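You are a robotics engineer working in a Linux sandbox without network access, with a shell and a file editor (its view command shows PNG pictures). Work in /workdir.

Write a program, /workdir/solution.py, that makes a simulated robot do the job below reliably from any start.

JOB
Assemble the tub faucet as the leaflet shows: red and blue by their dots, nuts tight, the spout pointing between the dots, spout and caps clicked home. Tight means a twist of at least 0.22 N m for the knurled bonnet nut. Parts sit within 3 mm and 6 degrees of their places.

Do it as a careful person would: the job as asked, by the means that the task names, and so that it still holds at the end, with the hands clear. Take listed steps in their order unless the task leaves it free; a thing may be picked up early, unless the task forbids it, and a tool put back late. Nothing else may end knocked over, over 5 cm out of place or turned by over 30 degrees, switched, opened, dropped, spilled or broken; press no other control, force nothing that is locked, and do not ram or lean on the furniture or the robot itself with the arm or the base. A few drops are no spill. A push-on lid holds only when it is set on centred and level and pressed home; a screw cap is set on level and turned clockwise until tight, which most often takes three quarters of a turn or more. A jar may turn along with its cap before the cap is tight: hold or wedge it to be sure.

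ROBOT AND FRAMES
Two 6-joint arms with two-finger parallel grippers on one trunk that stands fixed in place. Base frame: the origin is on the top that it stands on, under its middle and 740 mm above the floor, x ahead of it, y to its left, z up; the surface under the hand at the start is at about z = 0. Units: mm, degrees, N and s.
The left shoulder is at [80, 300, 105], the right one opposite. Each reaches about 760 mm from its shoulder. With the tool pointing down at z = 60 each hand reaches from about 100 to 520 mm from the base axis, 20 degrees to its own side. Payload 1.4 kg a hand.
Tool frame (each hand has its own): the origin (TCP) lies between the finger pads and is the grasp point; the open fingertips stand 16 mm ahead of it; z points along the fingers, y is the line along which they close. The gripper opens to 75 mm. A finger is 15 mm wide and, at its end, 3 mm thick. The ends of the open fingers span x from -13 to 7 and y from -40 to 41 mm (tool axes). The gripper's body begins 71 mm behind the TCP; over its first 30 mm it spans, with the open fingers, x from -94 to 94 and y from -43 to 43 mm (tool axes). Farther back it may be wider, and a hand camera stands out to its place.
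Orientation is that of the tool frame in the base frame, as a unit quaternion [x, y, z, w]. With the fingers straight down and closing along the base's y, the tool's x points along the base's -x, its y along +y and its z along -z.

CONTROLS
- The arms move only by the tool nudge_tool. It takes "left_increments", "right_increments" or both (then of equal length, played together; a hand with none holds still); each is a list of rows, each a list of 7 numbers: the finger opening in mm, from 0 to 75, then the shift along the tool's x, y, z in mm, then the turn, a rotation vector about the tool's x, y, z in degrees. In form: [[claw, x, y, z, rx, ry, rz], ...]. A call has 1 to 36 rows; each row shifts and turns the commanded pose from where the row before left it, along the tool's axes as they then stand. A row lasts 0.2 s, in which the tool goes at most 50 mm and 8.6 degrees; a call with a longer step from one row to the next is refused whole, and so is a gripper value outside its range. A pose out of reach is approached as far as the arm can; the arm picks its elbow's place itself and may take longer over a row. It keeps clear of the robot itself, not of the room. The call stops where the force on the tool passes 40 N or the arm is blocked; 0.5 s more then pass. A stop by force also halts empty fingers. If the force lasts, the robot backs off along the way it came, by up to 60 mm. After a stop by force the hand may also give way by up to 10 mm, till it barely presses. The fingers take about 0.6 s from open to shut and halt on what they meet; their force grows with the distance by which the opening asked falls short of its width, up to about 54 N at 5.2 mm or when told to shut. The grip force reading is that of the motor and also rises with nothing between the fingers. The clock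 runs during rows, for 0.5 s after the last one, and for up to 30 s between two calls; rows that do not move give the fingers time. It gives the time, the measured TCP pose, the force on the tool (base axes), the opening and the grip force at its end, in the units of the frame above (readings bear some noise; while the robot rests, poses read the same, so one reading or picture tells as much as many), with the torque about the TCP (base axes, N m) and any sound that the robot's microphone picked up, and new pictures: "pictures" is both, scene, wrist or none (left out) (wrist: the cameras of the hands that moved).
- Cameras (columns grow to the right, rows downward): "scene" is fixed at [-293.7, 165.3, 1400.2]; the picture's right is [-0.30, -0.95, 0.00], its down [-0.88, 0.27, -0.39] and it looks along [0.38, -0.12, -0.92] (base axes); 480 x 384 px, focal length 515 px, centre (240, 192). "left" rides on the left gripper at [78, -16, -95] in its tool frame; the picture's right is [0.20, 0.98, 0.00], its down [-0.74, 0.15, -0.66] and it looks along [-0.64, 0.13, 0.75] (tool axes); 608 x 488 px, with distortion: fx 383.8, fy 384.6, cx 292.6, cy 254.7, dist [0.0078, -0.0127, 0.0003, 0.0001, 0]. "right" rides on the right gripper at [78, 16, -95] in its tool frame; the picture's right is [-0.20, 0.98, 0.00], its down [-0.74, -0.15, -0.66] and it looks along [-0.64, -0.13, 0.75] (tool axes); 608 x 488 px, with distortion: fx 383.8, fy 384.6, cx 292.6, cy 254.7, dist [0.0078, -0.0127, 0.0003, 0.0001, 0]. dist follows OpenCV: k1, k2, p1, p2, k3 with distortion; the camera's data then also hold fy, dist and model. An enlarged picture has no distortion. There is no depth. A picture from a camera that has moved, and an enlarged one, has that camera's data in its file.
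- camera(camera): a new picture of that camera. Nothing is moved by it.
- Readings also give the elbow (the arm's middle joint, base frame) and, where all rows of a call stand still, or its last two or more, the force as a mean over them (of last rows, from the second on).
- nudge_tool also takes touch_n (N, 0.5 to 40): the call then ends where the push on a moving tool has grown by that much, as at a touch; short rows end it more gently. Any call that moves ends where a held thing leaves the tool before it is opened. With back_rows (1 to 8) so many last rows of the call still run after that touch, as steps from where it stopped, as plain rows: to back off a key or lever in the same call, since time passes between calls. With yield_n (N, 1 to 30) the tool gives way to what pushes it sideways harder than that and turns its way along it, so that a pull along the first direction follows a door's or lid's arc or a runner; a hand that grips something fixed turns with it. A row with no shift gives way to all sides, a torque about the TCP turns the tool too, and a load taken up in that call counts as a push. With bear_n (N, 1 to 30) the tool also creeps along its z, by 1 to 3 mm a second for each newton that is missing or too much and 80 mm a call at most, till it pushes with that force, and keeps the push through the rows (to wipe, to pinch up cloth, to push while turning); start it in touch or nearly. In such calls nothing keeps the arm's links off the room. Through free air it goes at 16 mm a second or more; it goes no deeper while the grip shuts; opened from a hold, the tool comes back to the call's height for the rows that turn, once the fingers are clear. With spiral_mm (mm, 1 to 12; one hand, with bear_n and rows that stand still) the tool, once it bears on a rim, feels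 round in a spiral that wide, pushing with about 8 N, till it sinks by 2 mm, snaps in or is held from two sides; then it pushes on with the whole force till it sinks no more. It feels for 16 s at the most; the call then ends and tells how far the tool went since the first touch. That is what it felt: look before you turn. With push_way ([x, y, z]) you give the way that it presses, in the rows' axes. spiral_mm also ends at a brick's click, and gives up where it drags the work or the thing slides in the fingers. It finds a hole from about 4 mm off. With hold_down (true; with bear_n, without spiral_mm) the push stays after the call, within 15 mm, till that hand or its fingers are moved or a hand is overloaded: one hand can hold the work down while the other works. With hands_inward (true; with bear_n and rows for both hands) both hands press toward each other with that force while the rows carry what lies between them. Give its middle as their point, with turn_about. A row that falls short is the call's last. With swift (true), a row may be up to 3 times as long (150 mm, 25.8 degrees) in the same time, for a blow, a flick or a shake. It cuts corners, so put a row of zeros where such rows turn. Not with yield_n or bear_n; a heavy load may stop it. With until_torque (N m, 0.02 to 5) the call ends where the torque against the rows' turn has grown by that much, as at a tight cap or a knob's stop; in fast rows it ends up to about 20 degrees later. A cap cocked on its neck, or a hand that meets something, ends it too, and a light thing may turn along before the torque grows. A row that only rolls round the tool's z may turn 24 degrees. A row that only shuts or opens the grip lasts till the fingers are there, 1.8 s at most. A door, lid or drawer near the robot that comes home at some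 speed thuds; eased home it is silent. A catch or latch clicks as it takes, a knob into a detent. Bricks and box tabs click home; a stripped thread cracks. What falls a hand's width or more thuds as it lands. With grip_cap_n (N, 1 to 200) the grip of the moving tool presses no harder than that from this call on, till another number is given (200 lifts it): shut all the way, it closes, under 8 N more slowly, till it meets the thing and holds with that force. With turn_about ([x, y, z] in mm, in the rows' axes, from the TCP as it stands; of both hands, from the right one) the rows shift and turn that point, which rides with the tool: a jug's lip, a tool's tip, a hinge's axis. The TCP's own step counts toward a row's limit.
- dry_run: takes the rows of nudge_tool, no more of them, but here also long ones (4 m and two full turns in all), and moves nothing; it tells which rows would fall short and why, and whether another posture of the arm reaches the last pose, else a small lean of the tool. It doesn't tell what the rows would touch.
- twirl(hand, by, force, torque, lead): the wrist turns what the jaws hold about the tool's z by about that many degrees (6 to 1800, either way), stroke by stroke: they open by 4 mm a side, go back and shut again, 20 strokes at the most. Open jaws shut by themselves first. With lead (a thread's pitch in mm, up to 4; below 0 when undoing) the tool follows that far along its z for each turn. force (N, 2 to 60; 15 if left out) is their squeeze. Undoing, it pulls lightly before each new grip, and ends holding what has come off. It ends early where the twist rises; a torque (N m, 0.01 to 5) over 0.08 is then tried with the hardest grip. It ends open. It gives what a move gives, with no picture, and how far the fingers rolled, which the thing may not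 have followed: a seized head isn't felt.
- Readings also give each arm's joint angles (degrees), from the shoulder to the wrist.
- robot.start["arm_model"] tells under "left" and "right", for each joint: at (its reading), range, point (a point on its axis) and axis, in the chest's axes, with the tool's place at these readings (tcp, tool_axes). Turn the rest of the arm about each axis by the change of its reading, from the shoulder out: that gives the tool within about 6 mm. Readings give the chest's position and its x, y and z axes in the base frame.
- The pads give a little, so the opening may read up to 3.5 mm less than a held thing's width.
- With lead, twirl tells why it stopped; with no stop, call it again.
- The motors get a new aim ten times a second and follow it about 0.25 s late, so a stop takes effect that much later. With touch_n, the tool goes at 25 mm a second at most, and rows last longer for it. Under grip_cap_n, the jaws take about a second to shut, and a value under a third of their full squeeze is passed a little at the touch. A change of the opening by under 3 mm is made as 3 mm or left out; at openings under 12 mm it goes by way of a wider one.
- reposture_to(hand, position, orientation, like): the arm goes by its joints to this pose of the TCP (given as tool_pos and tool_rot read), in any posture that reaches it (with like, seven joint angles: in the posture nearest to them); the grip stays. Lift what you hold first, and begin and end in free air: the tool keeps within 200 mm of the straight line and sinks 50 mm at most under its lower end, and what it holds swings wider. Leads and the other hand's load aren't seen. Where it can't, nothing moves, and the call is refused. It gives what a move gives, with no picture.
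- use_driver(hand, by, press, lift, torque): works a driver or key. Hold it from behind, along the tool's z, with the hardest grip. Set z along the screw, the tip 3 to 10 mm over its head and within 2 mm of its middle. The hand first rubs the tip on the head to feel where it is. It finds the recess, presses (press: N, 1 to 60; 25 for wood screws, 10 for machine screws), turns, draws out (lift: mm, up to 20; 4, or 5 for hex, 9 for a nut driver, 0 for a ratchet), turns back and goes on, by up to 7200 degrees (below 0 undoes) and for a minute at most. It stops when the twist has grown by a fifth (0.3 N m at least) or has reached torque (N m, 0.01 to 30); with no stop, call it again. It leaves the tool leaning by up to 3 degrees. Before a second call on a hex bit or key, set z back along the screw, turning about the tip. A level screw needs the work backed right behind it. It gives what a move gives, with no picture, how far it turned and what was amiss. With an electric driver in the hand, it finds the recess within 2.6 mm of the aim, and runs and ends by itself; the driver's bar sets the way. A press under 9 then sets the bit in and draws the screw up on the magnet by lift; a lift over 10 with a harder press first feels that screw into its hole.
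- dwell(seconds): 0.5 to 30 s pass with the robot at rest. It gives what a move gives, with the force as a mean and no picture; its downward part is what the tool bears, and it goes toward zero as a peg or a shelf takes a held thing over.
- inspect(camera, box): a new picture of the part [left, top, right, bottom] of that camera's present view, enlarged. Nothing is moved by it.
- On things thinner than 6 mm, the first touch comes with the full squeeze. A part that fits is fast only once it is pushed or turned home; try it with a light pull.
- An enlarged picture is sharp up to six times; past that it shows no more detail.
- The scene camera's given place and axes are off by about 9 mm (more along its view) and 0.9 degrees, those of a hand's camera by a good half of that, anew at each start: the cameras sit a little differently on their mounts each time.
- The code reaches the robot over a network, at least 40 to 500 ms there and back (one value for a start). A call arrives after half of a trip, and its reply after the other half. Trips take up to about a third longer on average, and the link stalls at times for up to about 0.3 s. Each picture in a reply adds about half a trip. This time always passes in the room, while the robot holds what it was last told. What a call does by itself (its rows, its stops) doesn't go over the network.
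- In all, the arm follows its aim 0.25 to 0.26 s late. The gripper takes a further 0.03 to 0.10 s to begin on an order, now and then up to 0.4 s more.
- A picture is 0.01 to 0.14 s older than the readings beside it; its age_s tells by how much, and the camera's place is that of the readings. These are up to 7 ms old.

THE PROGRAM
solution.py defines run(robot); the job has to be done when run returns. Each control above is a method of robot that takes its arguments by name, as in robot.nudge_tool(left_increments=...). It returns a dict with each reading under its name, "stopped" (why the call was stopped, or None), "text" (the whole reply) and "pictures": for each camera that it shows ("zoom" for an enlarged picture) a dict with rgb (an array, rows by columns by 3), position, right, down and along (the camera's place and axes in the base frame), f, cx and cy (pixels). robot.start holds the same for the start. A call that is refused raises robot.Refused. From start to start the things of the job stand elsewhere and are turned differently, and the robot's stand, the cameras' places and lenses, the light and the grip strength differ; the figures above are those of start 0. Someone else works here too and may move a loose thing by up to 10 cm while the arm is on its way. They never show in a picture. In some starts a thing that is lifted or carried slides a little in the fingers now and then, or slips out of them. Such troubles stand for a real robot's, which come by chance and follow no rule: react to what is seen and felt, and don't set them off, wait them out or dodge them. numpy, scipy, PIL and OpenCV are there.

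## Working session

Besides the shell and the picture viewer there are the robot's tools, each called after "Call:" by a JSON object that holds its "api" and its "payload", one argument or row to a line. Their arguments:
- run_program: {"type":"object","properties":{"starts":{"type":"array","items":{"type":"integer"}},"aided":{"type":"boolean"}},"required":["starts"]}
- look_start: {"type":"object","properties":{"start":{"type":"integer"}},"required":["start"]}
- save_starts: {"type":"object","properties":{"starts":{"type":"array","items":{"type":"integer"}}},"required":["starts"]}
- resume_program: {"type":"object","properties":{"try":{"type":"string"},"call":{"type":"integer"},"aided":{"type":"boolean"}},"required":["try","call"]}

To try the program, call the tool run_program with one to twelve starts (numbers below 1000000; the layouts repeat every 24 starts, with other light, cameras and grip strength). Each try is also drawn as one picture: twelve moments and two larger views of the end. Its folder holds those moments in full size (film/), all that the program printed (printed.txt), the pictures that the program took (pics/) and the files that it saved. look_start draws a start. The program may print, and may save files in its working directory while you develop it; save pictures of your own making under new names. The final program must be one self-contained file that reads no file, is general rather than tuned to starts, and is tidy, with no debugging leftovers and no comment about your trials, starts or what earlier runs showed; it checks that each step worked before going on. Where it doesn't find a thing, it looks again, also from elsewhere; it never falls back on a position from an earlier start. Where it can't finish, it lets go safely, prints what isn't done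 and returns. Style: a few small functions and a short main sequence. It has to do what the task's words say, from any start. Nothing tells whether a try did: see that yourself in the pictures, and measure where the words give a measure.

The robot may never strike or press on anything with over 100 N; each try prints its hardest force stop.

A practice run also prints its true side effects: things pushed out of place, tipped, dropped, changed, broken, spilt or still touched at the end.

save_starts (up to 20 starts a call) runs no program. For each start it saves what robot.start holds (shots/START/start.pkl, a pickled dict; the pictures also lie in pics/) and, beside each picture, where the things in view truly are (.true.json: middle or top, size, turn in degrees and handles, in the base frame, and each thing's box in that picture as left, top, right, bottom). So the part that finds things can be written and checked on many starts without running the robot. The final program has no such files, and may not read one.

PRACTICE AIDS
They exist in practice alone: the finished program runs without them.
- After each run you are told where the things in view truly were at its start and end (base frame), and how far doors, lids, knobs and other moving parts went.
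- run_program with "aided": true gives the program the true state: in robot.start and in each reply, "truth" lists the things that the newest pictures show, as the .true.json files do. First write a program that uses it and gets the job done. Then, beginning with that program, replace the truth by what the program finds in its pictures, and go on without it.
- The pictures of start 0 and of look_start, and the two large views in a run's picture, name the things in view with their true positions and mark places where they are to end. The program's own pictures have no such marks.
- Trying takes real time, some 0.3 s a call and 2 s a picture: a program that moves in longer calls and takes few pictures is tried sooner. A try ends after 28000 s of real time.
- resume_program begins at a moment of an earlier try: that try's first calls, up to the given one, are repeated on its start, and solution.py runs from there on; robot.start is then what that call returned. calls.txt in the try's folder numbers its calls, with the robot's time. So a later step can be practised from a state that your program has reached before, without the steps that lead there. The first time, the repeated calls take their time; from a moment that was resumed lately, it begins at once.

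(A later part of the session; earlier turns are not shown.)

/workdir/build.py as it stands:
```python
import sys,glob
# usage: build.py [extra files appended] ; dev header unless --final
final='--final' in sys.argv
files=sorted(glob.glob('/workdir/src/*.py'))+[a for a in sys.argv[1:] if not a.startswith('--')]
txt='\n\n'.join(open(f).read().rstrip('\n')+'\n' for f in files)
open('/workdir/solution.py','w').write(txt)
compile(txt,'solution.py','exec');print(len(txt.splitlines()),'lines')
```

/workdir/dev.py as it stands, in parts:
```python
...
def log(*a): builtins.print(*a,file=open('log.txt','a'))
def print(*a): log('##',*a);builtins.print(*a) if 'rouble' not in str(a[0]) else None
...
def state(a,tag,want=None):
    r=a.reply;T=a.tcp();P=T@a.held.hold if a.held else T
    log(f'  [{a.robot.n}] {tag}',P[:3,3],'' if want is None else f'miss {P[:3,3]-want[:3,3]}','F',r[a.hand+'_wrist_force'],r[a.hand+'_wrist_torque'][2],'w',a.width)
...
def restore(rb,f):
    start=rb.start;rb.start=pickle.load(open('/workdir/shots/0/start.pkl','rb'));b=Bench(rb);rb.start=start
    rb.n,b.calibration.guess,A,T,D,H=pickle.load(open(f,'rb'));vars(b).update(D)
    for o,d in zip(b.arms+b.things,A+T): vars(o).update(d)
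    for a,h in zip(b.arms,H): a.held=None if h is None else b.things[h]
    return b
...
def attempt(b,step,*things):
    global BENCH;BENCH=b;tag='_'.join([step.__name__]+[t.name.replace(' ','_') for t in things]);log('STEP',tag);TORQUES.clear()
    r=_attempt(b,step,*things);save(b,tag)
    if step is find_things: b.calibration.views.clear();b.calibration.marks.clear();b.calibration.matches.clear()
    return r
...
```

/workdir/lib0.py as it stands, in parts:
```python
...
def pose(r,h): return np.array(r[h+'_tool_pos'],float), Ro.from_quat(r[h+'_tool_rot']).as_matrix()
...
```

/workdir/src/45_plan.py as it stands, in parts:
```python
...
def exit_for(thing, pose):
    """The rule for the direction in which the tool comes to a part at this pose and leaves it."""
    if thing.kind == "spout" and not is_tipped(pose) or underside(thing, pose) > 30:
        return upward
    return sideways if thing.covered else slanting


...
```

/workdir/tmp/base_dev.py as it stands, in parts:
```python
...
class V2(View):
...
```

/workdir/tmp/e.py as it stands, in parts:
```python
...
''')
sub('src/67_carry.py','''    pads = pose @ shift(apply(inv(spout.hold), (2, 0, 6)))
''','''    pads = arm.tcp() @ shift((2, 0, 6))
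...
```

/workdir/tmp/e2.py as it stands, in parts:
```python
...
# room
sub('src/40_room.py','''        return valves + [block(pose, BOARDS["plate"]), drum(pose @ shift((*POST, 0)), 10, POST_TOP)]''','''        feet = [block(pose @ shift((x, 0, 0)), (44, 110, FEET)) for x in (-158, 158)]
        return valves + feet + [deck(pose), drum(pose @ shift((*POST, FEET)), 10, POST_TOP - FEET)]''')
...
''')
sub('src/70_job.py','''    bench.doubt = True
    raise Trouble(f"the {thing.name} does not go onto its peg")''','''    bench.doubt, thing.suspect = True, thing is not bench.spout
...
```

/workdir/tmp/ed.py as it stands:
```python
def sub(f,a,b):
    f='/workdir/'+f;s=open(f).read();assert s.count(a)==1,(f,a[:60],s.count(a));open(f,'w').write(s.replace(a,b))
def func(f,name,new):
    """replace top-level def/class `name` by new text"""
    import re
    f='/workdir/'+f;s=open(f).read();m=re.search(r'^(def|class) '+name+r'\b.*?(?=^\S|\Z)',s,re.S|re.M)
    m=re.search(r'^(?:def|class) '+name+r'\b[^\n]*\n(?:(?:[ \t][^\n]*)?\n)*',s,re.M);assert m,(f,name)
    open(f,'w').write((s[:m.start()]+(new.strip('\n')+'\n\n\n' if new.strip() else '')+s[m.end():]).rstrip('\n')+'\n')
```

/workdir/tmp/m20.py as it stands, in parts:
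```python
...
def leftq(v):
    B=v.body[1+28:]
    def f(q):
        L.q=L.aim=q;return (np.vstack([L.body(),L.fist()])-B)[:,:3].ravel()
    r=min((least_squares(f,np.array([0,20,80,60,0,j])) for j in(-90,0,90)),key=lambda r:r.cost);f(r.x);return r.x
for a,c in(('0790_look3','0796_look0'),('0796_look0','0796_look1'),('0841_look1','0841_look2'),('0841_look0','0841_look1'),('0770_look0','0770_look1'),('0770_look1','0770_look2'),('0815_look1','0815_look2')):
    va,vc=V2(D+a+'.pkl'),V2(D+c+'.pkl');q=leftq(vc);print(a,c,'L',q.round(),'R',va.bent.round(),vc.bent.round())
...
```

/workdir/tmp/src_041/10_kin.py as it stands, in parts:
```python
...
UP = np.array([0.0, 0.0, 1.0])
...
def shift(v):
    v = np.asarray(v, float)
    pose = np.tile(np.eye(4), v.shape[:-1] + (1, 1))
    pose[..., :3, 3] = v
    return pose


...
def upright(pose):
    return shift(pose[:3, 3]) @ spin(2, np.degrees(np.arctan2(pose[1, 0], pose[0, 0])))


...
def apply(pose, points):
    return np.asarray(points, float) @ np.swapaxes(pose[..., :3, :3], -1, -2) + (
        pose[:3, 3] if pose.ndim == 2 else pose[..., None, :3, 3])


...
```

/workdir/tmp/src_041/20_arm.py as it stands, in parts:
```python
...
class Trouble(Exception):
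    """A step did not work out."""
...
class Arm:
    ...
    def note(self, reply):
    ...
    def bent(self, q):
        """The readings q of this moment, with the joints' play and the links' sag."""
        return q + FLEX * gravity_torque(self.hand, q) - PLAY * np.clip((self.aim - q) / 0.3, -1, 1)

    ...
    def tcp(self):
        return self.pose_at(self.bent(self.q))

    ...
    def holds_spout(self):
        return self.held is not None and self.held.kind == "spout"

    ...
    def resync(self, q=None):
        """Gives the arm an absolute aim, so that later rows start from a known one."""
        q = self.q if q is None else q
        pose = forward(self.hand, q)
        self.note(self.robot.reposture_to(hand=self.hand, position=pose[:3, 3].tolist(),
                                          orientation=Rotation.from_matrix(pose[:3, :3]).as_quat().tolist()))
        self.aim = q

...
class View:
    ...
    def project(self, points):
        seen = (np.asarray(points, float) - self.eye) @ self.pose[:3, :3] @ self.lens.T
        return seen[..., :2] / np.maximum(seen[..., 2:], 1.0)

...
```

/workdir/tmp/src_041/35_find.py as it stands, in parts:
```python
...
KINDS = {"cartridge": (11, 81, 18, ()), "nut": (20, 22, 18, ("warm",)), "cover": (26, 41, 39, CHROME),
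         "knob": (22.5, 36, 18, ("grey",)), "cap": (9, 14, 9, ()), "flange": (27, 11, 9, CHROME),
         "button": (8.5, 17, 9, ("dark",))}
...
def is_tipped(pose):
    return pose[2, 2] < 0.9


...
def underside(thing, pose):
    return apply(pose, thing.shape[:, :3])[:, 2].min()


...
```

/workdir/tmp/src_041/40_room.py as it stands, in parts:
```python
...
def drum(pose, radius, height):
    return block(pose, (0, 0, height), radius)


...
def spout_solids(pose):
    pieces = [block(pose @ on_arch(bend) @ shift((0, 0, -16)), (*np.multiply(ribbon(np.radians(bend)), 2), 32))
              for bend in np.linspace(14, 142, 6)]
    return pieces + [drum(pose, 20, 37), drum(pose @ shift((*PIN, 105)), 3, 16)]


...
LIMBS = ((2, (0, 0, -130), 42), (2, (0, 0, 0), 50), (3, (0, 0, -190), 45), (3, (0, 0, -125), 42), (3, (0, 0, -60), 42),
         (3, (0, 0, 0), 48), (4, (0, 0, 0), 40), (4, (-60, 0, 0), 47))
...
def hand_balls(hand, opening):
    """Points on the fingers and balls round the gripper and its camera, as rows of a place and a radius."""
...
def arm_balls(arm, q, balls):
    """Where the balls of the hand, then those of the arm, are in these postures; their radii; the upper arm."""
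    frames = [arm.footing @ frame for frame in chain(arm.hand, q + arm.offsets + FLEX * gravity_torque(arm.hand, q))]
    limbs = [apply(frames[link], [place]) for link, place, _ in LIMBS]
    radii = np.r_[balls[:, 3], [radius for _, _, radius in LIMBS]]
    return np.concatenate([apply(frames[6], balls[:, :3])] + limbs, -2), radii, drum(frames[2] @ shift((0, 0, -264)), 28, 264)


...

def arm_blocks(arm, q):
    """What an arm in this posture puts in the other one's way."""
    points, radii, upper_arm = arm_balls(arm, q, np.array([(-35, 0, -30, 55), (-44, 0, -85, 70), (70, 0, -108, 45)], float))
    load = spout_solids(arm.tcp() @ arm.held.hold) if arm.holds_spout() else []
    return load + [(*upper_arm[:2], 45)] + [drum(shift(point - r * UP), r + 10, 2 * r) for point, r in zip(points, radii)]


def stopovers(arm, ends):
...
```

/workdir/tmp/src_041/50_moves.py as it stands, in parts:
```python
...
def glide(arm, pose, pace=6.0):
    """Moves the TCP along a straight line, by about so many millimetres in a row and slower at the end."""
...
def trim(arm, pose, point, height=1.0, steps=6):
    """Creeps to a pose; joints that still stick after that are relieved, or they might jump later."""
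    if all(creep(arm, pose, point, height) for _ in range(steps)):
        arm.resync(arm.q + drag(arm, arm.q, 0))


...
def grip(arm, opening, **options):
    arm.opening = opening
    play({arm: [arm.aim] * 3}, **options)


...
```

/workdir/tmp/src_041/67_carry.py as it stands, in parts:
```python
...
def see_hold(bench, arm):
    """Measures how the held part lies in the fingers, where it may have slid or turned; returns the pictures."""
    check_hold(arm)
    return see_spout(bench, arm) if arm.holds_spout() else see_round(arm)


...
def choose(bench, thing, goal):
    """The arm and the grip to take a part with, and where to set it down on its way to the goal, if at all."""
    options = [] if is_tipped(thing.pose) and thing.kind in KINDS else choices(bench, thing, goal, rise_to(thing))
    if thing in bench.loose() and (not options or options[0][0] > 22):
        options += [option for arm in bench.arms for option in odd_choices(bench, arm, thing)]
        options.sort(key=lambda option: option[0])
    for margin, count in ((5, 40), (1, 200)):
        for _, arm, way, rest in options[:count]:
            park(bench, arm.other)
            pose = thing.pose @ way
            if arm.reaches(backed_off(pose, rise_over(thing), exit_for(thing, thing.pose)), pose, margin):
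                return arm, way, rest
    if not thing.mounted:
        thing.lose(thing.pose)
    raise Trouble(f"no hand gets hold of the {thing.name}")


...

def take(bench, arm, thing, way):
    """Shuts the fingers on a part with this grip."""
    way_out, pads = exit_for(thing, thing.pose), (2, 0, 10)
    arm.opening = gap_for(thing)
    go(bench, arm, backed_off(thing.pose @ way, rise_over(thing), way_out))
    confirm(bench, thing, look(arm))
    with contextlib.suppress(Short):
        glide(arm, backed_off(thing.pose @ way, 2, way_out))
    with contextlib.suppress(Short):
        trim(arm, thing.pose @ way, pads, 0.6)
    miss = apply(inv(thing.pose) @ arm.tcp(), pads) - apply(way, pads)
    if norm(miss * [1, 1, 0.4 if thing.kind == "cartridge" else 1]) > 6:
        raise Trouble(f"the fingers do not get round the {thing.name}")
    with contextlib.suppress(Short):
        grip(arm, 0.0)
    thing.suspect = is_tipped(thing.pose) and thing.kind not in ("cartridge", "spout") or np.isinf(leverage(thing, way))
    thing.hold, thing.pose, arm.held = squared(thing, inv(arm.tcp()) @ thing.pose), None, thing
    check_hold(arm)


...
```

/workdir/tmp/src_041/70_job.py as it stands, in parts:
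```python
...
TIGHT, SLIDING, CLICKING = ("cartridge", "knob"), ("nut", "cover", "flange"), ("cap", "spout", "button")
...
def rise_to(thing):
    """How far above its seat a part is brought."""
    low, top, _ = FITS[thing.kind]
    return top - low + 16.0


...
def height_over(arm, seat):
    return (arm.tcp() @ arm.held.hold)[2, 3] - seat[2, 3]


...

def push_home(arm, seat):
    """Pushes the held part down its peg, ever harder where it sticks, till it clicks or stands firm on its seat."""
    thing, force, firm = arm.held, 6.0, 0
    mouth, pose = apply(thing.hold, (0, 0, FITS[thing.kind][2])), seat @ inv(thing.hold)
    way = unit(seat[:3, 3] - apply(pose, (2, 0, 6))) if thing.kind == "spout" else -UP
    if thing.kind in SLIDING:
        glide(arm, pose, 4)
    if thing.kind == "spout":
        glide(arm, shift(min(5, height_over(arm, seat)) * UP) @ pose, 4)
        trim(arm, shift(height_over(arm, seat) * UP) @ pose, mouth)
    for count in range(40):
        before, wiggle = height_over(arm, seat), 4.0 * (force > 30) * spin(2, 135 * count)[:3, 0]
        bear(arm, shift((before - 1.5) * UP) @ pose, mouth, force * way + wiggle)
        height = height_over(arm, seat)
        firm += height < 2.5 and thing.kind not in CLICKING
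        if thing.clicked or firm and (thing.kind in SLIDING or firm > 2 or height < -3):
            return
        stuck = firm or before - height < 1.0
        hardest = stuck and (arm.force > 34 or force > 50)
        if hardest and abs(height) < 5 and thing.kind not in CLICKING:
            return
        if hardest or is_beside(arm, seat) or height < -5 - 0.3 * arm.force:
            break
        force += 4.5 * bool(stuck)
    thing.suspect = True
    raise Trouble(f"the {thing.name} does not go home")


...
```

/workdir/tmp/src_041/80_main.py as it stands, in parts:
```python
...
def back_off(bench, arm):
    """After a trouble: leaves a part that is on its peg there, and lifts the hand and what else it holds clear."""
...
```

```bash
cd /workdir && cat >> tmp/m20.py <<'EOF'
print()
ims=[]
for c in('0796_look0','0841_look2','0770_look1','0815_look2'):
    vc=V2(D+c+'.pkl');q=leftq(vc);bl,br=hand_balls('left',39),hand_balls('right',vc.width)
    P,rp,_=arm_balls(R,vc.bent[None],br);Q,rq,_=arm_balls(L,q[None],bl);d=norm(P[0][:,None]-Q[0],axis=2)-rp[:,None]-rq
    print(c,vc.width)
    for j in list(range(len(bl)-5,len(rq))):
        i=d[:,j].argmin();print('   L',j-len(bl),Q[0,j].round(),'R',i-len(br),br[i] if i<len(br) else '',P[0,i].round(),d[i,j].round())
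    ims.append(vc.rgb[::-1,::-1,::-1])
cv2.imwrite('/workdir/tmp/a.png',np.vstack([np.hstack(ims[:2]),np.hstack(ims[2:])]))
EOF
python3 tmp/m20.py | tail -57 | head -30
```

```text
0796_look0 31.9
   L -5 [166. 362. 279.] R -98 [-3.   18.89 16.    0.  ] [133. 267. 267.] 70.0
   L -4 [144. 368. 305.] R -98 [-3.   18.89 16.    0.  ] [133. 267. 267.] 76.0
   L -3 [118. 375. 268.] R -94 [ 7.   18.89 16.    0.  ] [123. 266. 268.] 93.0
   L -2 [ 87. 375. 242.] R -94 [ 7.   18.89 16.    0.  ] [123. 266. 268.] 102.0
   L -1 [ 64. 374. 203.] R -95 [ 7.   15.95 16.    0.  ] [123. 265. 266.] 113.0
   L 0 [  4. 248. 205.] R -96 [  7.   -18.89  16.     0.  ] [119. 246. 237.] 77.0
   L 1 [-58. 184. 299.] R -1 [  82.   16. -105.   26.] [ 62. 162. 343.] 53.0
   L 2 [-28. 216. 367.] R -1 [  82.   16. -105.   26.] [ 62. 162. 343.] 37.0
   L 3 [ 15. 263. 379.] R -1 [  82.   16. -105.   26.] [ 62. 162. 343.] 49.0
   L 4 [ 59. 309. 390.] R -30 [  7.    41.85 -40.     0.  ] [132. 232. 318.] 86.0
   L 5 [100. 352. 400.] R -30 [  7.    41.85 -40.     0.  ] [132. 232. 318.] 101.0
   L 6 [120. 373. 332.] R -94 [ 7.   18.89 16.    0.  ] [123. 266. 268.] 84.0
   L 7 [158. 413. 356.] R -98 [-3.   18.89 16.    0.  ] [133. 267. 267.] 127.0
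0841_look2 31.9
   L -5 [173. 370. 284.] R -98 [-3.   18.89 16.    0.  ] [140. 270. 266.] 75.0
   L -4 [151. 377. 311.] R -98 [-3.   18.89 16.    0.  ] [140. 270. 266.] 84.0
   L -3 [125. 384. 275.] R -94 [ 7.   18.89 16.    0.  ] [130. 270. 268.] 99.0
   L -2 [ 94. 386. 250.] R -94 [ 7.   18.89 16.    0.  ] [130. 270. 268.] 107.0
   L -1 [ 69. 384. 211.] R -94 [ 7.   18.89 16.    0.  ] [130. 270. 268.] 115.0
   L 0 [ 10. 254. 211.] R -96 [  7.   -18.89  16.     0.  ] [126. 248. 237.] 76.0
   L 1 [-47. 195. 312.] R -1 [  82.   16. -105.   26.] [ 70. 167. 346.] 49.0
   L 2 [-16. 228. 380.] R -1 [  82.   16. -105.   26.] [ 70. 167. 346.] 40.0
   L 3 [ 27. 275. 390.] R -1 [  82.   16. -105.   26.] [ 70. 167. 346.] 57.0
   L 4 [ 71. 322. 400.] R -6 [  7.    46.77 -52.     0.  ] [141. 230. 329.] 94.0
   L 5 [112. 366. 409.] R -30 [  7.    41.85 -40.     0.  ] [139. 237. 318.] 112.0
   L 6 [129. 384. 339.] R -94 [ 7.   18.89 16.    0.  ] [130. 270. 268.] 94.0
   L 7 [168. 425. 359.] R -90 [-8.   22.17  8.    0.  ] [146. 266. 272.] 136.0
0770_look1 31.9
```

View /workdir/tmp/a.png

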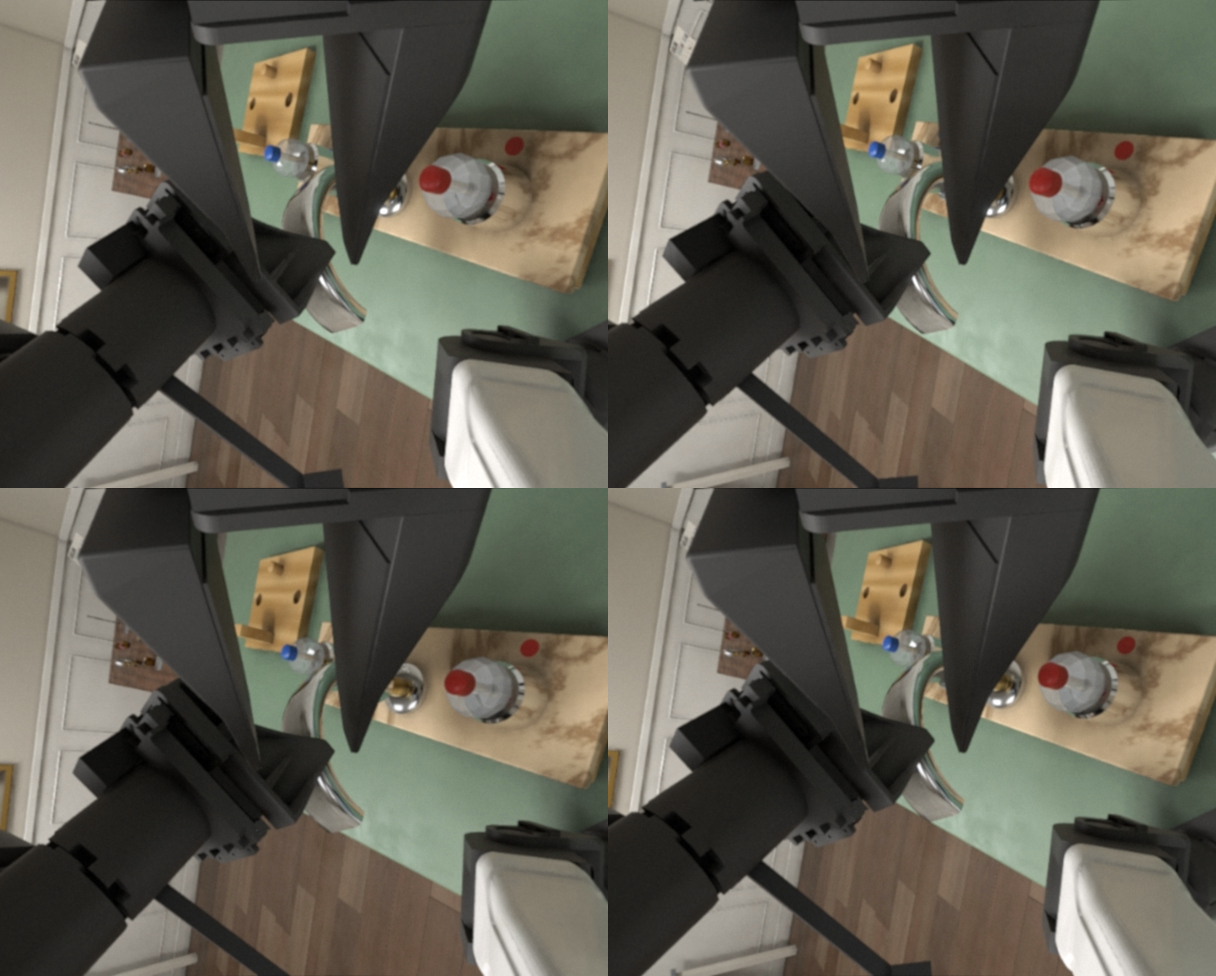

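```bash
cd /workdir && python3 - <<'EOF'
s=open('tmp/m20.py').read()
s=s[:s.index("for a,c in(")]+'''
ims=[]
for c in('0790_look0','0790_look1','0796_look1','0796_look0'):
    v=V2(D+c+'.pkl');q=leftq(v);bl=hand_balls('left',39);Q,rq,_=arm_balls(L,q[None],bl);im=v.rgb[...,::-1].copy()
    for p,r in zip(Q[0],rq):
        d=(p-v.eye)@v.pose[:3,2]
        if d>30: cv2.circle(im,tuple(v.project(p).round().astype(int)),max(1,int(384*r/d)),(0,255,255),1)
    ims.append(im[::-1,::-1])
cv2.imwrite('/workdir/tmp/a.png',np.vstack([np.hstack(ims[:2]),np.hstack(ims[2:])]))
'''
open('tmp/m21.py','w').write(s)
EOF
python3 tmp/m21.py
```

```text
(no output)
```

View /workdir/tmp/a.png

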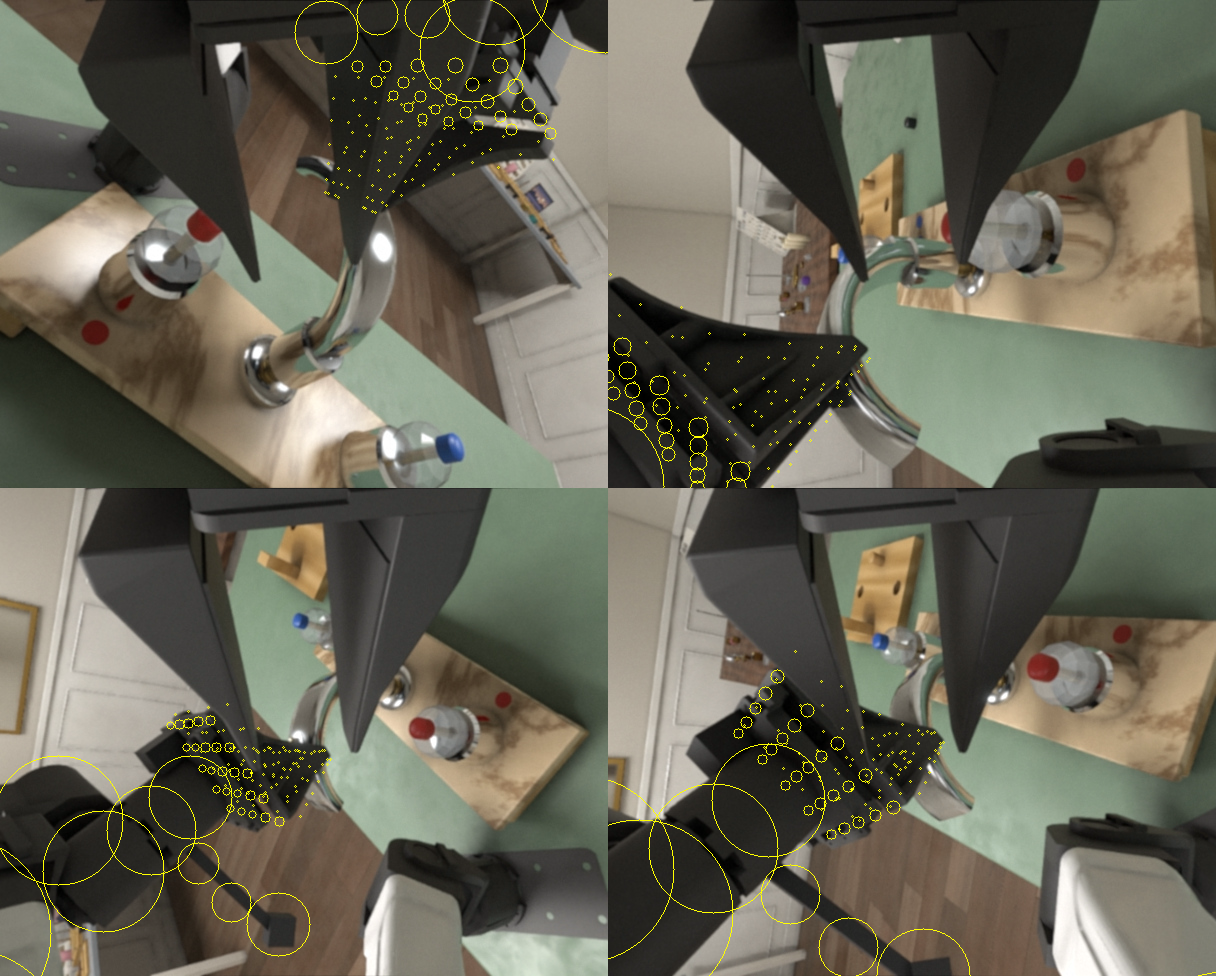

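```bash
cd /workdir && python3 - <<'EOF'
import sys;sys.path.insert(0,'/workdir/tmp')
from ed import *
func('src/40_room.py','arm_blocks','''def arm_blocks(arm, q):
    """What an arm in this posture puts in the other one's way; one that holds the spout is given a wider berth."""
    points, radii, upper_arm = arm_balls(arm, q, np.array([(-35, 0, -30, 55), (-44, 0, -85, 70), (70, 0, -108, 45)], float))
    load = spout_solids(arm.tcp() @ arm.held.hold) if arm.holds_spout() else []
    radii[-len(LIMBS):] += 30 * arm.holds_spout()
    return load + [(*upper_arm[:2], 45)] + [drum(shift(point - r * UP), r + 10, 2 * r) for point, r in zip(points, radii)]
''')
sub('src/67_carry.py','''    options = [] if is_tipped(thing.pose) and thing.kind in KINDS else''','''    thing.pose = shift(max(-1 - underside(thing, thing.pose), 0) * UP) @ thing.pose
    options = [] if is_tipped(thing.pose) and thing.kind in KINDS else''')
sub('src/67_carry.py','''def take(bench, arm, thing, way):
    """Shuts the fingers on a part with this grip."""
    way_out, pads = exit_for(thing, thing.pose), (2, 0, 10)
''','''def get_round(arm, thing, way):
    """Creeps the last bit to a grip, and once more if the joints have jumped past it."""
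    pads, weights = (2, 0, 10), (1, 1, 0.4 if thing.kind == "cartridge" else 1)
    for allowed in (3.5, 6):
        with contextlib.suppress(Short):
            trim(arm, thing.pose @ way, pads, 0.6)
        if norm((apply(inv(thing.pose) @ arm.tcp(), pads) - apply(way, pads)) * weights) < allowed:
            return
    raise Trouble(f"the fingers do not get round the {thing.name}")


def take(bench, arm, thing, way):
    """Shuts the fingers on a part with this grip."""
    way_out = exit_for(thing, thing.pose)
''')
sub('src/67_carry.py','''    with contextlib.suppress(Short):
        trim(arm, thing.pose @ way, pads, 0.6)
    miss = apply(inv(thing.pose) @ arm.tcp(), pads) - apply(way, pads)
    if norm(miss * [1, 1, 0.4 if thing.kind == "cartridge" else 1]) > 6:
        raise Trouble(f"the fingers do not get round the {thing.name}")
    with contextlib.suppress(Short):
        grip''','''    get_round(arm, thing, way)
    with contextlib.suppress(Short):
        grip''')
EOF
grep -n "def take" -A16 src/67_carry.py; W=190 tmp/l.sh 041 98 "STEP put_spout" "STEP put_on_button" "inspect" | head -60
```

```text
111:def take(bench, arm, thing, way):
112-    """Shuts the fingers on a part with this grip."""
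113-    way_out = exit_for(thing, thing.pose)
114-    arm.opening = gap_for(thing)
115-    go(bench, arm, backed_off(thing.pose @ way, rise_over(thing), way_out))
116-    confirm(bench, thing, look(arm))
117-    with contextlib.suppress(Short):
118-        glide(arm, backed_off(thing.pose @ way, 2, way_out))
119-    get_round(arm, thing, way)
120-    with contextlib.suppress(Short):
121-        grip(arm, 0.0)
122-    thing.suspect = is_tipped(thing.pose) and thing.kind not in ("cartridge", "spout") or np.isinf(leverage(thing, way))
123-    thing.hold, thing.pose, arm.held = squared(thing, inv(arm.tcp()) @ thing.pose), None, thing
124-    check_hold(arm)
125-
126-
127-def pull_off(arm):
STEP put_spout_on_spout
 plan spout left lean 16.0 at [397.4 549.7 19.7] relay None
 [768] settle 0.67 moved [0.9 -0.1 0.1] -0.1 err [1. 1.9 -0.2] yaw -93.3 -93.0
 lifted [341.1 552.6 114.5] -94.3 0.7 w 33.3 ([340.0, 550.0, 115.0], [54.0, 176.0], 1, -93.0) ([340.0, 551.0, 44.0], [0.0, 87.0], 0, -93.0)
 [786] looked at [288.5 191. 131.8] ['r289', 'r290', 'r290', 'r289']
 [793] looked at [203.8 191.9 187.2] ['r372', 'r370', 'r369']
 [794] inhand 0.33 [262.2 193.1 163.9] tilt 4.8 tcp in part 53.8 w 33.3 err [2.2 5.1 0.9] true tilt 0 yaw -90.5 -90.0
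 [804] looked at [288.8 190.4 130.5] ['r289', 'r289', 'r288', 'r370']
 [811] looked at [204.1 191.4 186.] ['r370', 'r371', 'r288']
 [812] inhand 0.28 [261.2 190.3 158.8] tilt 3.2 tcp in part 55.6 w 33.3 err [2.2 4.3 0.8] true tilt 5 yaw -88.6 -90.0
 sight [318.6 189. 57.8] moved [-0.3 1.] aside [-0.2 6.9] rated [0.28, 0.19, 0.26, 0.27, 0.18]
 [827] looked at [289.6 189.6 112.7] ['r289', 'r290', 'r289', 'r370']
 [833] looked at [205.9 189.2 169.5] ['r368', 'r369', 'r370']
 [834] inhand 0.34 [264.1 190.3 143.9] tilt 2.9 tcp in part 55.9 w 33.3 err [2.1 5.3 2.9] true tilt 3 yaw -91.7 -92.0
 [834] enter True depth 5.1 [318.9 187. 81.5] miss [0.3 -2. 23.7] F [-1.8, 0.5, -0.6] -0.03 w 33.3
 [838] bear 6 [319.5 188.9 60.7] miss [0.9 -0.2 -1.3] F [0.6, -0.5, 2.2] 0.03 w 33.3
 [839] bear 6 [319.2 189.4 60.] miss [0.6 0.4 0.8] F [2.8, 0.4, 3.2] -0.11 w 33.3
 [840] bear 10 [319.3 189.2 60.2] miss [0.7 0.1 1.7] F [0.1, 1.5, 10.6] -0.06 w 33.3
 [841] bear 15 [319.1 189.7 59.8] miss [0.5 0.7 1.1] F [-0.4, 1.8, 14.8] -0.04 w 33.3
 [842] bear 20 [318.8 189. 59.5] miss [0.2 0. 1.2] F [0.1, 2.3, 19.7] -0.06 w 33.3
 [843] bear 24 [318.7 189.9 56.8] miss [0.1 0.8 -1.2] F [-2.2, 0.9, 22.5] -0.05 w 33.3
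 [844] bear 24 [318.7 189.2 58.6] miss [0.2 0.1 3.3] F [0.4, 1.3, 23.1] -0.01 w 33.3
 [845] bear 28 [319.5 189.3 55.6] miss [0.9 0.3 -1.5] F [-4.0, 2.8, 22.5] -0.14 w 33.3
 [846] bear 28 [317.7 190.1 55.6] miss [-0.8 1. 1.5] F [0.3, 1.5, 26.0] 0.07 w 33.3
 [847] bear 33 [316.1 192.6 53.] miss [-2.5 3.6 -1.1] F [-1.6, 1.8, 27.8] -0.15 w 33.3
 [848] bear 33 [317.2 189.1 52.8] miss [-1.3 0. 1.4] F [-1.0, 4.4, 29.1] 0.07 w 33.3
 [849] bear 38 [318.6 191.2 53.1] miss [0.1 2.2 1.8] F [-8.1, 0.5, 32.3] 0.0 w 33.3
 [850] bear 42 [316.5 190.9 52.4] miss [-2.1 1.9 0.7] F [1.8, 1.0, 39.8] 0.05 w 33.3
## trouble: the spout does not go home
 rest [318.8 188. 57.7] tilt 0.0 tool 18.5
 [864] looked at [288.8 198.6 132.6] ['r289', 'r291', 'r289', 'r292']
 [870] looked at [208.9 226.9 188.] ['r368', 'r371', 'r369']
 [871] inhand 0.31 [261.3 205.8 163.9] tilt 1.7 tcp in part 54.0 w 33.3 err [2.3 2.8 0.9] true tilt 4 yaw -108.6 -110.0
 sight [318. 188. 59.3] moved [-0.8 -0.] aside [-1.9 0.8] rated [0.26, 0.2, 0.25, 0.25, 0.15]
 [889] looked at [291.8 196.4 113.3] ['r287', 'r287', 'r290', 'r372']
 [895] looked at [211.3 220.1 170.1] ['r369', 'r374', 'r371']
 [896] inhand 0.33 [265.8 202.7 143.3] tilt 2.2 tcp in part 55.1 w 33.3 err [2.8 0.7 1.3] true tilt 3 yaw -106.9 -108.0
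 [896] enter True depth 6.5 [319.4 187.9 81.6] miss [1.4 -0.1 22.3] F [0.5, 0.2, -1.8] 0.0 w 33.3
 left spout [263.7 207. 119.3] -109.3 truth ([263.0, 209.0, 117.0], [53.0, 181.0], 3, -111.0)
 [910] looked at [272.7 203.8 124.3] ['r289', 'r291', 'r288']
 [918] looked at [272.7 203.8 124.3] ['r229', 'r290', 'r291']
 on_post 0.3 [263.3 214. 116.] -115.1 3.8 ([263.0, 209.0, 117.0], [53.0, 181.0], 3, -111.0)
 found spo .30/5 
 plan spout left lean 8.0 at [318.9 188.1 59.9] relay None
 [922] settle 0.58 moved [2.4 -3.9 -0.2] 0.5 err [2.5 0.6 -1.2] yaw -114.6 -111.0
 lifted [269.6 208.2 157.] -115.5 0.6 w 33.0 ([267.0, 207.0, 158.0], [95.0, 220.0], 2, -113.0) ([340.0, 551.0, 44.0], [0.0, 87.0], 0, -93.0)
 [941] looked at [287.6 190.6 131.7] ['r287', 'r290', 'r289', 'r290']
 [949] looked at [202.8 191.9 187.1] ['r369', 'r230', 'r232']
 [951] inhand 0.27 [259.9 192.8 163.4] tilt 3.0 tcp in part 53.0 w 33.0 err [1.9 3.8 0.4] true tilt 1 yaw -91.3 -89.0
 sight [318.6 188.3 58.5] moved [-0.2 0.2] aside [-1.2 0.4] rated [0.27, 0.21, 0.19, 0.21, 0.16]
 [960] bear 7 [317.9 187.8 88.2] miss [-0.7 -0.5 1.] F [1.8, -0.9, 5.4] -0.04 w 33.0
 [960] enter False depth -1.4 [317.9 187.8 88.2] miss [-0.7 -0.5 29.7] F [1.8, -0.9, 5.4] -0.04 w 33.0
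 [971] looked at [286.8 189.4 122.6] ['r288', 'r289', 'r287', 'r288']
 [979] looked at [202.5 191.2 178.7] ['r229', 'r290', 'r232']
 [980] inhand 0.30 [260.3 188.6 152.9] tilt 4.9 tcp in part 53.7 w 33.0 err [1.3 1.6 0.9] true tilt 4 yaw -89.3 -90.0
 [994] looked at [289.8 189.3 112.4] ['r287', 'r290', 'r291', 'r287']
 [1001] looked at [206.1 192.5 169.3] ['r290', 'r372', 'r230']
 [1003] inhand 0.32 [261.8 190.9 142.9] tilt 1.5 tcp in part 54.1 w 33.0 err [0.8 1.9 1.9] true tilt 1 yaw -93.1 -93.0
 [1003] enter True depth 5.8 [317.7 188.2 81.4] miss [1.5 0.2 22.9] F [-0.6, -0.5, -2.0] 0.01 w 33.0
 [1012] bear 6 [315.9 188.9 59.2] miss [-0.3 0.9 -2.4] F [0.8, -0.8, 3.1] -0.01 w 33.0
```

```bash
cd /workdir && python3 - <<'EOF'
import sys;sys.path.insert(0,'/workdir/tmp')
from ed import *
sub('src/70_job.py','''def push_home(arm, seat):''','''def slide_down(arm, seat):
    """Lowers a loosely fitting part to its seat; one that cocks and sticks on the way is lifted off again."""
    thing, pose = arm.held, seat @ inv(arm.held.hold)
    glide(arm, pose, 4)
    if height_over(arm, seat) > 12:
        glide(arm, shift(rise_to(thing) * UP) @ pose)
        thing.suspect = True
        raise Trouble(f"the {thing.name} sticks on its peg")


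def push_home(arm, seat):''')
sub('src/70_job.py','''    if thing.kind in SLIDING:
        glide(arm, pose, 4)
    if thing.kind == "spout":''','''    if thing.kind in SLIDING:
        slide_down(arm, seat)
    if thing.kind == "spout":''')
EOF
cat > exp_y.py <<'EOF'
def _run(rb):
    global BENCH
    b=BENCH=restore(rb,'/workdir/runs/041_start79/put_on_blue_cap.pkl');rb.n=789
    d=pickle.load(open('/workdir/runs/041_start79/views/0782_hold_flange.pkl','rb'));th=b.things[10];a=b.arms[1]
    for x in b.arms: x.note(rb.start)
    b.arms[0].opening=b.arms[0].width;a.opening=0.;a.held=th;th.hold=inv(d['tcp'])@d['part'];th.pose=None
    for x in b.arms: x.resync()
    seat=upright(d['part']);seat[:3,3]=316.2,210.6,46.2;state(a,'stuck',seat);see_hold(b,a);th.hold=inv(d['tcp'])@d['part']
    try:
        glide(a,shift(rise_to(th)*UP)@seat@inv(th.hold));state(a,'lifted',seat)
    except Trouble as e: log('##',e)
    th.suspect=True
    for x in b.arms: back_off(b,x)
    attempt(b,put_on,th)
EOF
python3 build.py dev.py exp_y.py; sed -n '786,791p' runs/041_start79/calls.txt; ls runs/041_start79/views | grep hold_fl
```

```text
2387 lines
786 1493.7 s nudge_tool
787 1495.1 s nudge_tool
788 1496.5 s nudge_tool
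789 1499.5 s nudge_tool
790 1501.4 s nudge_tool
791 1503.4 s nudge_tool
0778_hold_flange.pkl
0782_hold_flange.pkl
```

Call:
{"api": "resume_program", "payload": {
  "try": "041_start79",
  "call": 789,
  "aided": true
}}

```text
start 79: the program ran to its end; ended at 1633 s after 71 calls; force stops 0; side effects: none; picture: runs/042_start79/film.png
truly, at the start (base frame, mm): faucet deck plate middle [305.0, 210.0, 43.0], turned -89.0 degrees; valve cartridge middle [192.0, 208.0, 41.0], turned -2.0 degrees; valve cover middle [66.0, 143.0, 21.0], turned 3.0 degrees; crystal knob middle [432.0, 140.0, 18.0], turned 79.0 degrees; valve cartridge middle [410.0, 250.0, 41.0], turned -58.0 degrees; valve cover middle [468.0, -278.0, 21.0], turned -169.0 degrees; crystal knob middle [258.0, -159.0, 18.0], turned 126.0 degrees; spout flange middle [624.0, -164.0, 6.0], turned -20.0 degrees; knurled bonnet nut middle [165.0, 11.0, 11.0], turned 1.0 degrees; index cap middle [273.0, -92.0, 7.0], turned 164.0 degrees; knurled bonnet nut middle [392.0, -180.0, 11.0], turned -138.0 degrees; index cap middle [444.0, -30.0, 7.0], turned -111.0 degrees; arched spout middle [409.0, 526.0, 80.0], turned -99.0 degrees; diverter button middle [143.0, 95.0, 9.0], turned -1.0 degrees; spout holder middle [409.0, 526.0, 44.0], turned -99.0 degrees; leaflet middle [612.0, 132.0, 133.0], turned -93.0 degrees
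truly, at the end (base frame, mm): faucet deck plate middle [305.0, 211.0, 43.0], turned -89.0 degrees; valve cover middle [301.0, 325.0, 67.0], turned -61.0 degrees; crystal knob middle [302.0, 326.0, 105.0], turned -11.0 degrees; valve cover middle [308.0, 96.0, 67.0], turned -112.0 degrees; crystal knob middle [307.0, 96.0, 105.0], turned 157.0 degrees; spout flange middle [316.0, 211.0, 52.0], turned -35.0 degrees; index cap middle [302.0, 326.0, 130.0], turned -129.0 degrees; index cap middle [307.0, 96.0, 130.0], turned -105.0 degrees; arched spout middle [409.0, 526.0, 80.0], turned -99.0 degrees; diverter button middle [143.0, 95.0, 9.0], turned -1.0 degrees; leaflet middle [613.0, 131.0, 133.0], turned -93.0 degrees; spout holder middle [409.0, 526.0, 44.0], turned -99.0 degrees
```

```bash
cd /workdir; sed 's/  */ /g; s/\[ /[/g; s/ \]/]/g' runs/042_start79/log.txt | grep -v inspect | cut -c1-170
```

```text
 [791] stuck [318. 213. 77.2] miss [1.8 2.4 31.] F [-0.1, -1.3, 2.7] -0.02 w 51.2
 [792] inhand 0.43 [317. 212.9 82.] tilt 5.9 tcp in part 19.6 w 51.2 err [-1. -0.1 -3.] true tilt 26
 [793] lifted [314.3 205.9 95.5] miss [-1.9 -4.7 49.3] F [-2.1, -4.2, -2.4] -0.06 w 51.2
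STEP put_on_flange
 [797] inhand 0.34 [312.3 202.8 100.4] tilt 11.6 tcp in part 19.6 w 51.2 err [0.3 0.8 -2.6] true tilt 31
 rest [329.2 -60. 3.7] tilt 8.0 tool 43.599999999999994
 [800] inhand 0.42 [292.7 -62. 55.8] tilt 8.6 tcp in part 19.9 w 51.2 err [0.7 0. -2.2] true tilt 29
 left flange [334.4 -57.7 9.2] -48.2 truth ([333.0, -58.0, 6.0], [0.0, 11.0], 0, -74.0)
 [812] looked at [335. -57.7 0.] ['r289', 'r289', 'r370']
 [825] looked at [332.8 -58.4 5.1] ['r289', 'r291', 'r290', 'r292']
 examine 0.6 (array([332.9, -58.1, 5.3]), 0.0) truth ([333.0, -58.0, 6.0], [0.0, 11.0], 0, -74.0)
 found fla .60/0 
 plan flange left lean 8.0 at [332.9 -58.1 -0.2] relay None
 [829] settle 0.49 moved [0.3 -0.8 -1.1] -0.0 err [0.2 -0.9 -1.8] yaw 40.1 -74.0
 [840] inhand 0.70 [330.1 -53.8 53.4] tilt 0.5 tcp in part 17.8 w 51.4 err [1.1 -0.8 -0.6] true tilt 0
 [844] inhand 0.74 [345.6 222.5 107.7] tilt 0.2 tcp in part 17.4 w 51.4 err [-0.4 -0.5 -0.3] true tilt 1
 sight [316.5 210.3 46.2] moved [0.1 0.] aside [29.3 12.1] rated [0.43, 0.22, 0.36, 0.14, 0.16]
 [853] enter True depth 5.2 [316.1 210.3 80.9] miss [-0.4 -0.1 34.7] F [-0.4, 0.2, 0.1] 0.06 w 51.4
 [855] bear 6 [315.7 209.6 46.2] miss [-0.7 -0.7 1.2] F [1.5, -0.9, 9.0] 0.01 w 51.4
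 left flange [316.4 210.3 51.7] -88.9 truth ([316.0, 211.0, 52.0], [46.0, 57.0], 0, -35.0)
 on_peg 1 [0.54, 0.64]
SAVED put_on_flange 860 t 1632.8 cpu 9 MB 241
```

```bash
cd /workdir && rm -rf runs/04[12]_start*/pics; python3 build.py dev.py; cp -r src tmp/src_043; free -m | head -2
```

```text
2371 lines
               total        used        free      shared  buff/cache   available
Mem:            3984         319        3706          13         165        3665
```

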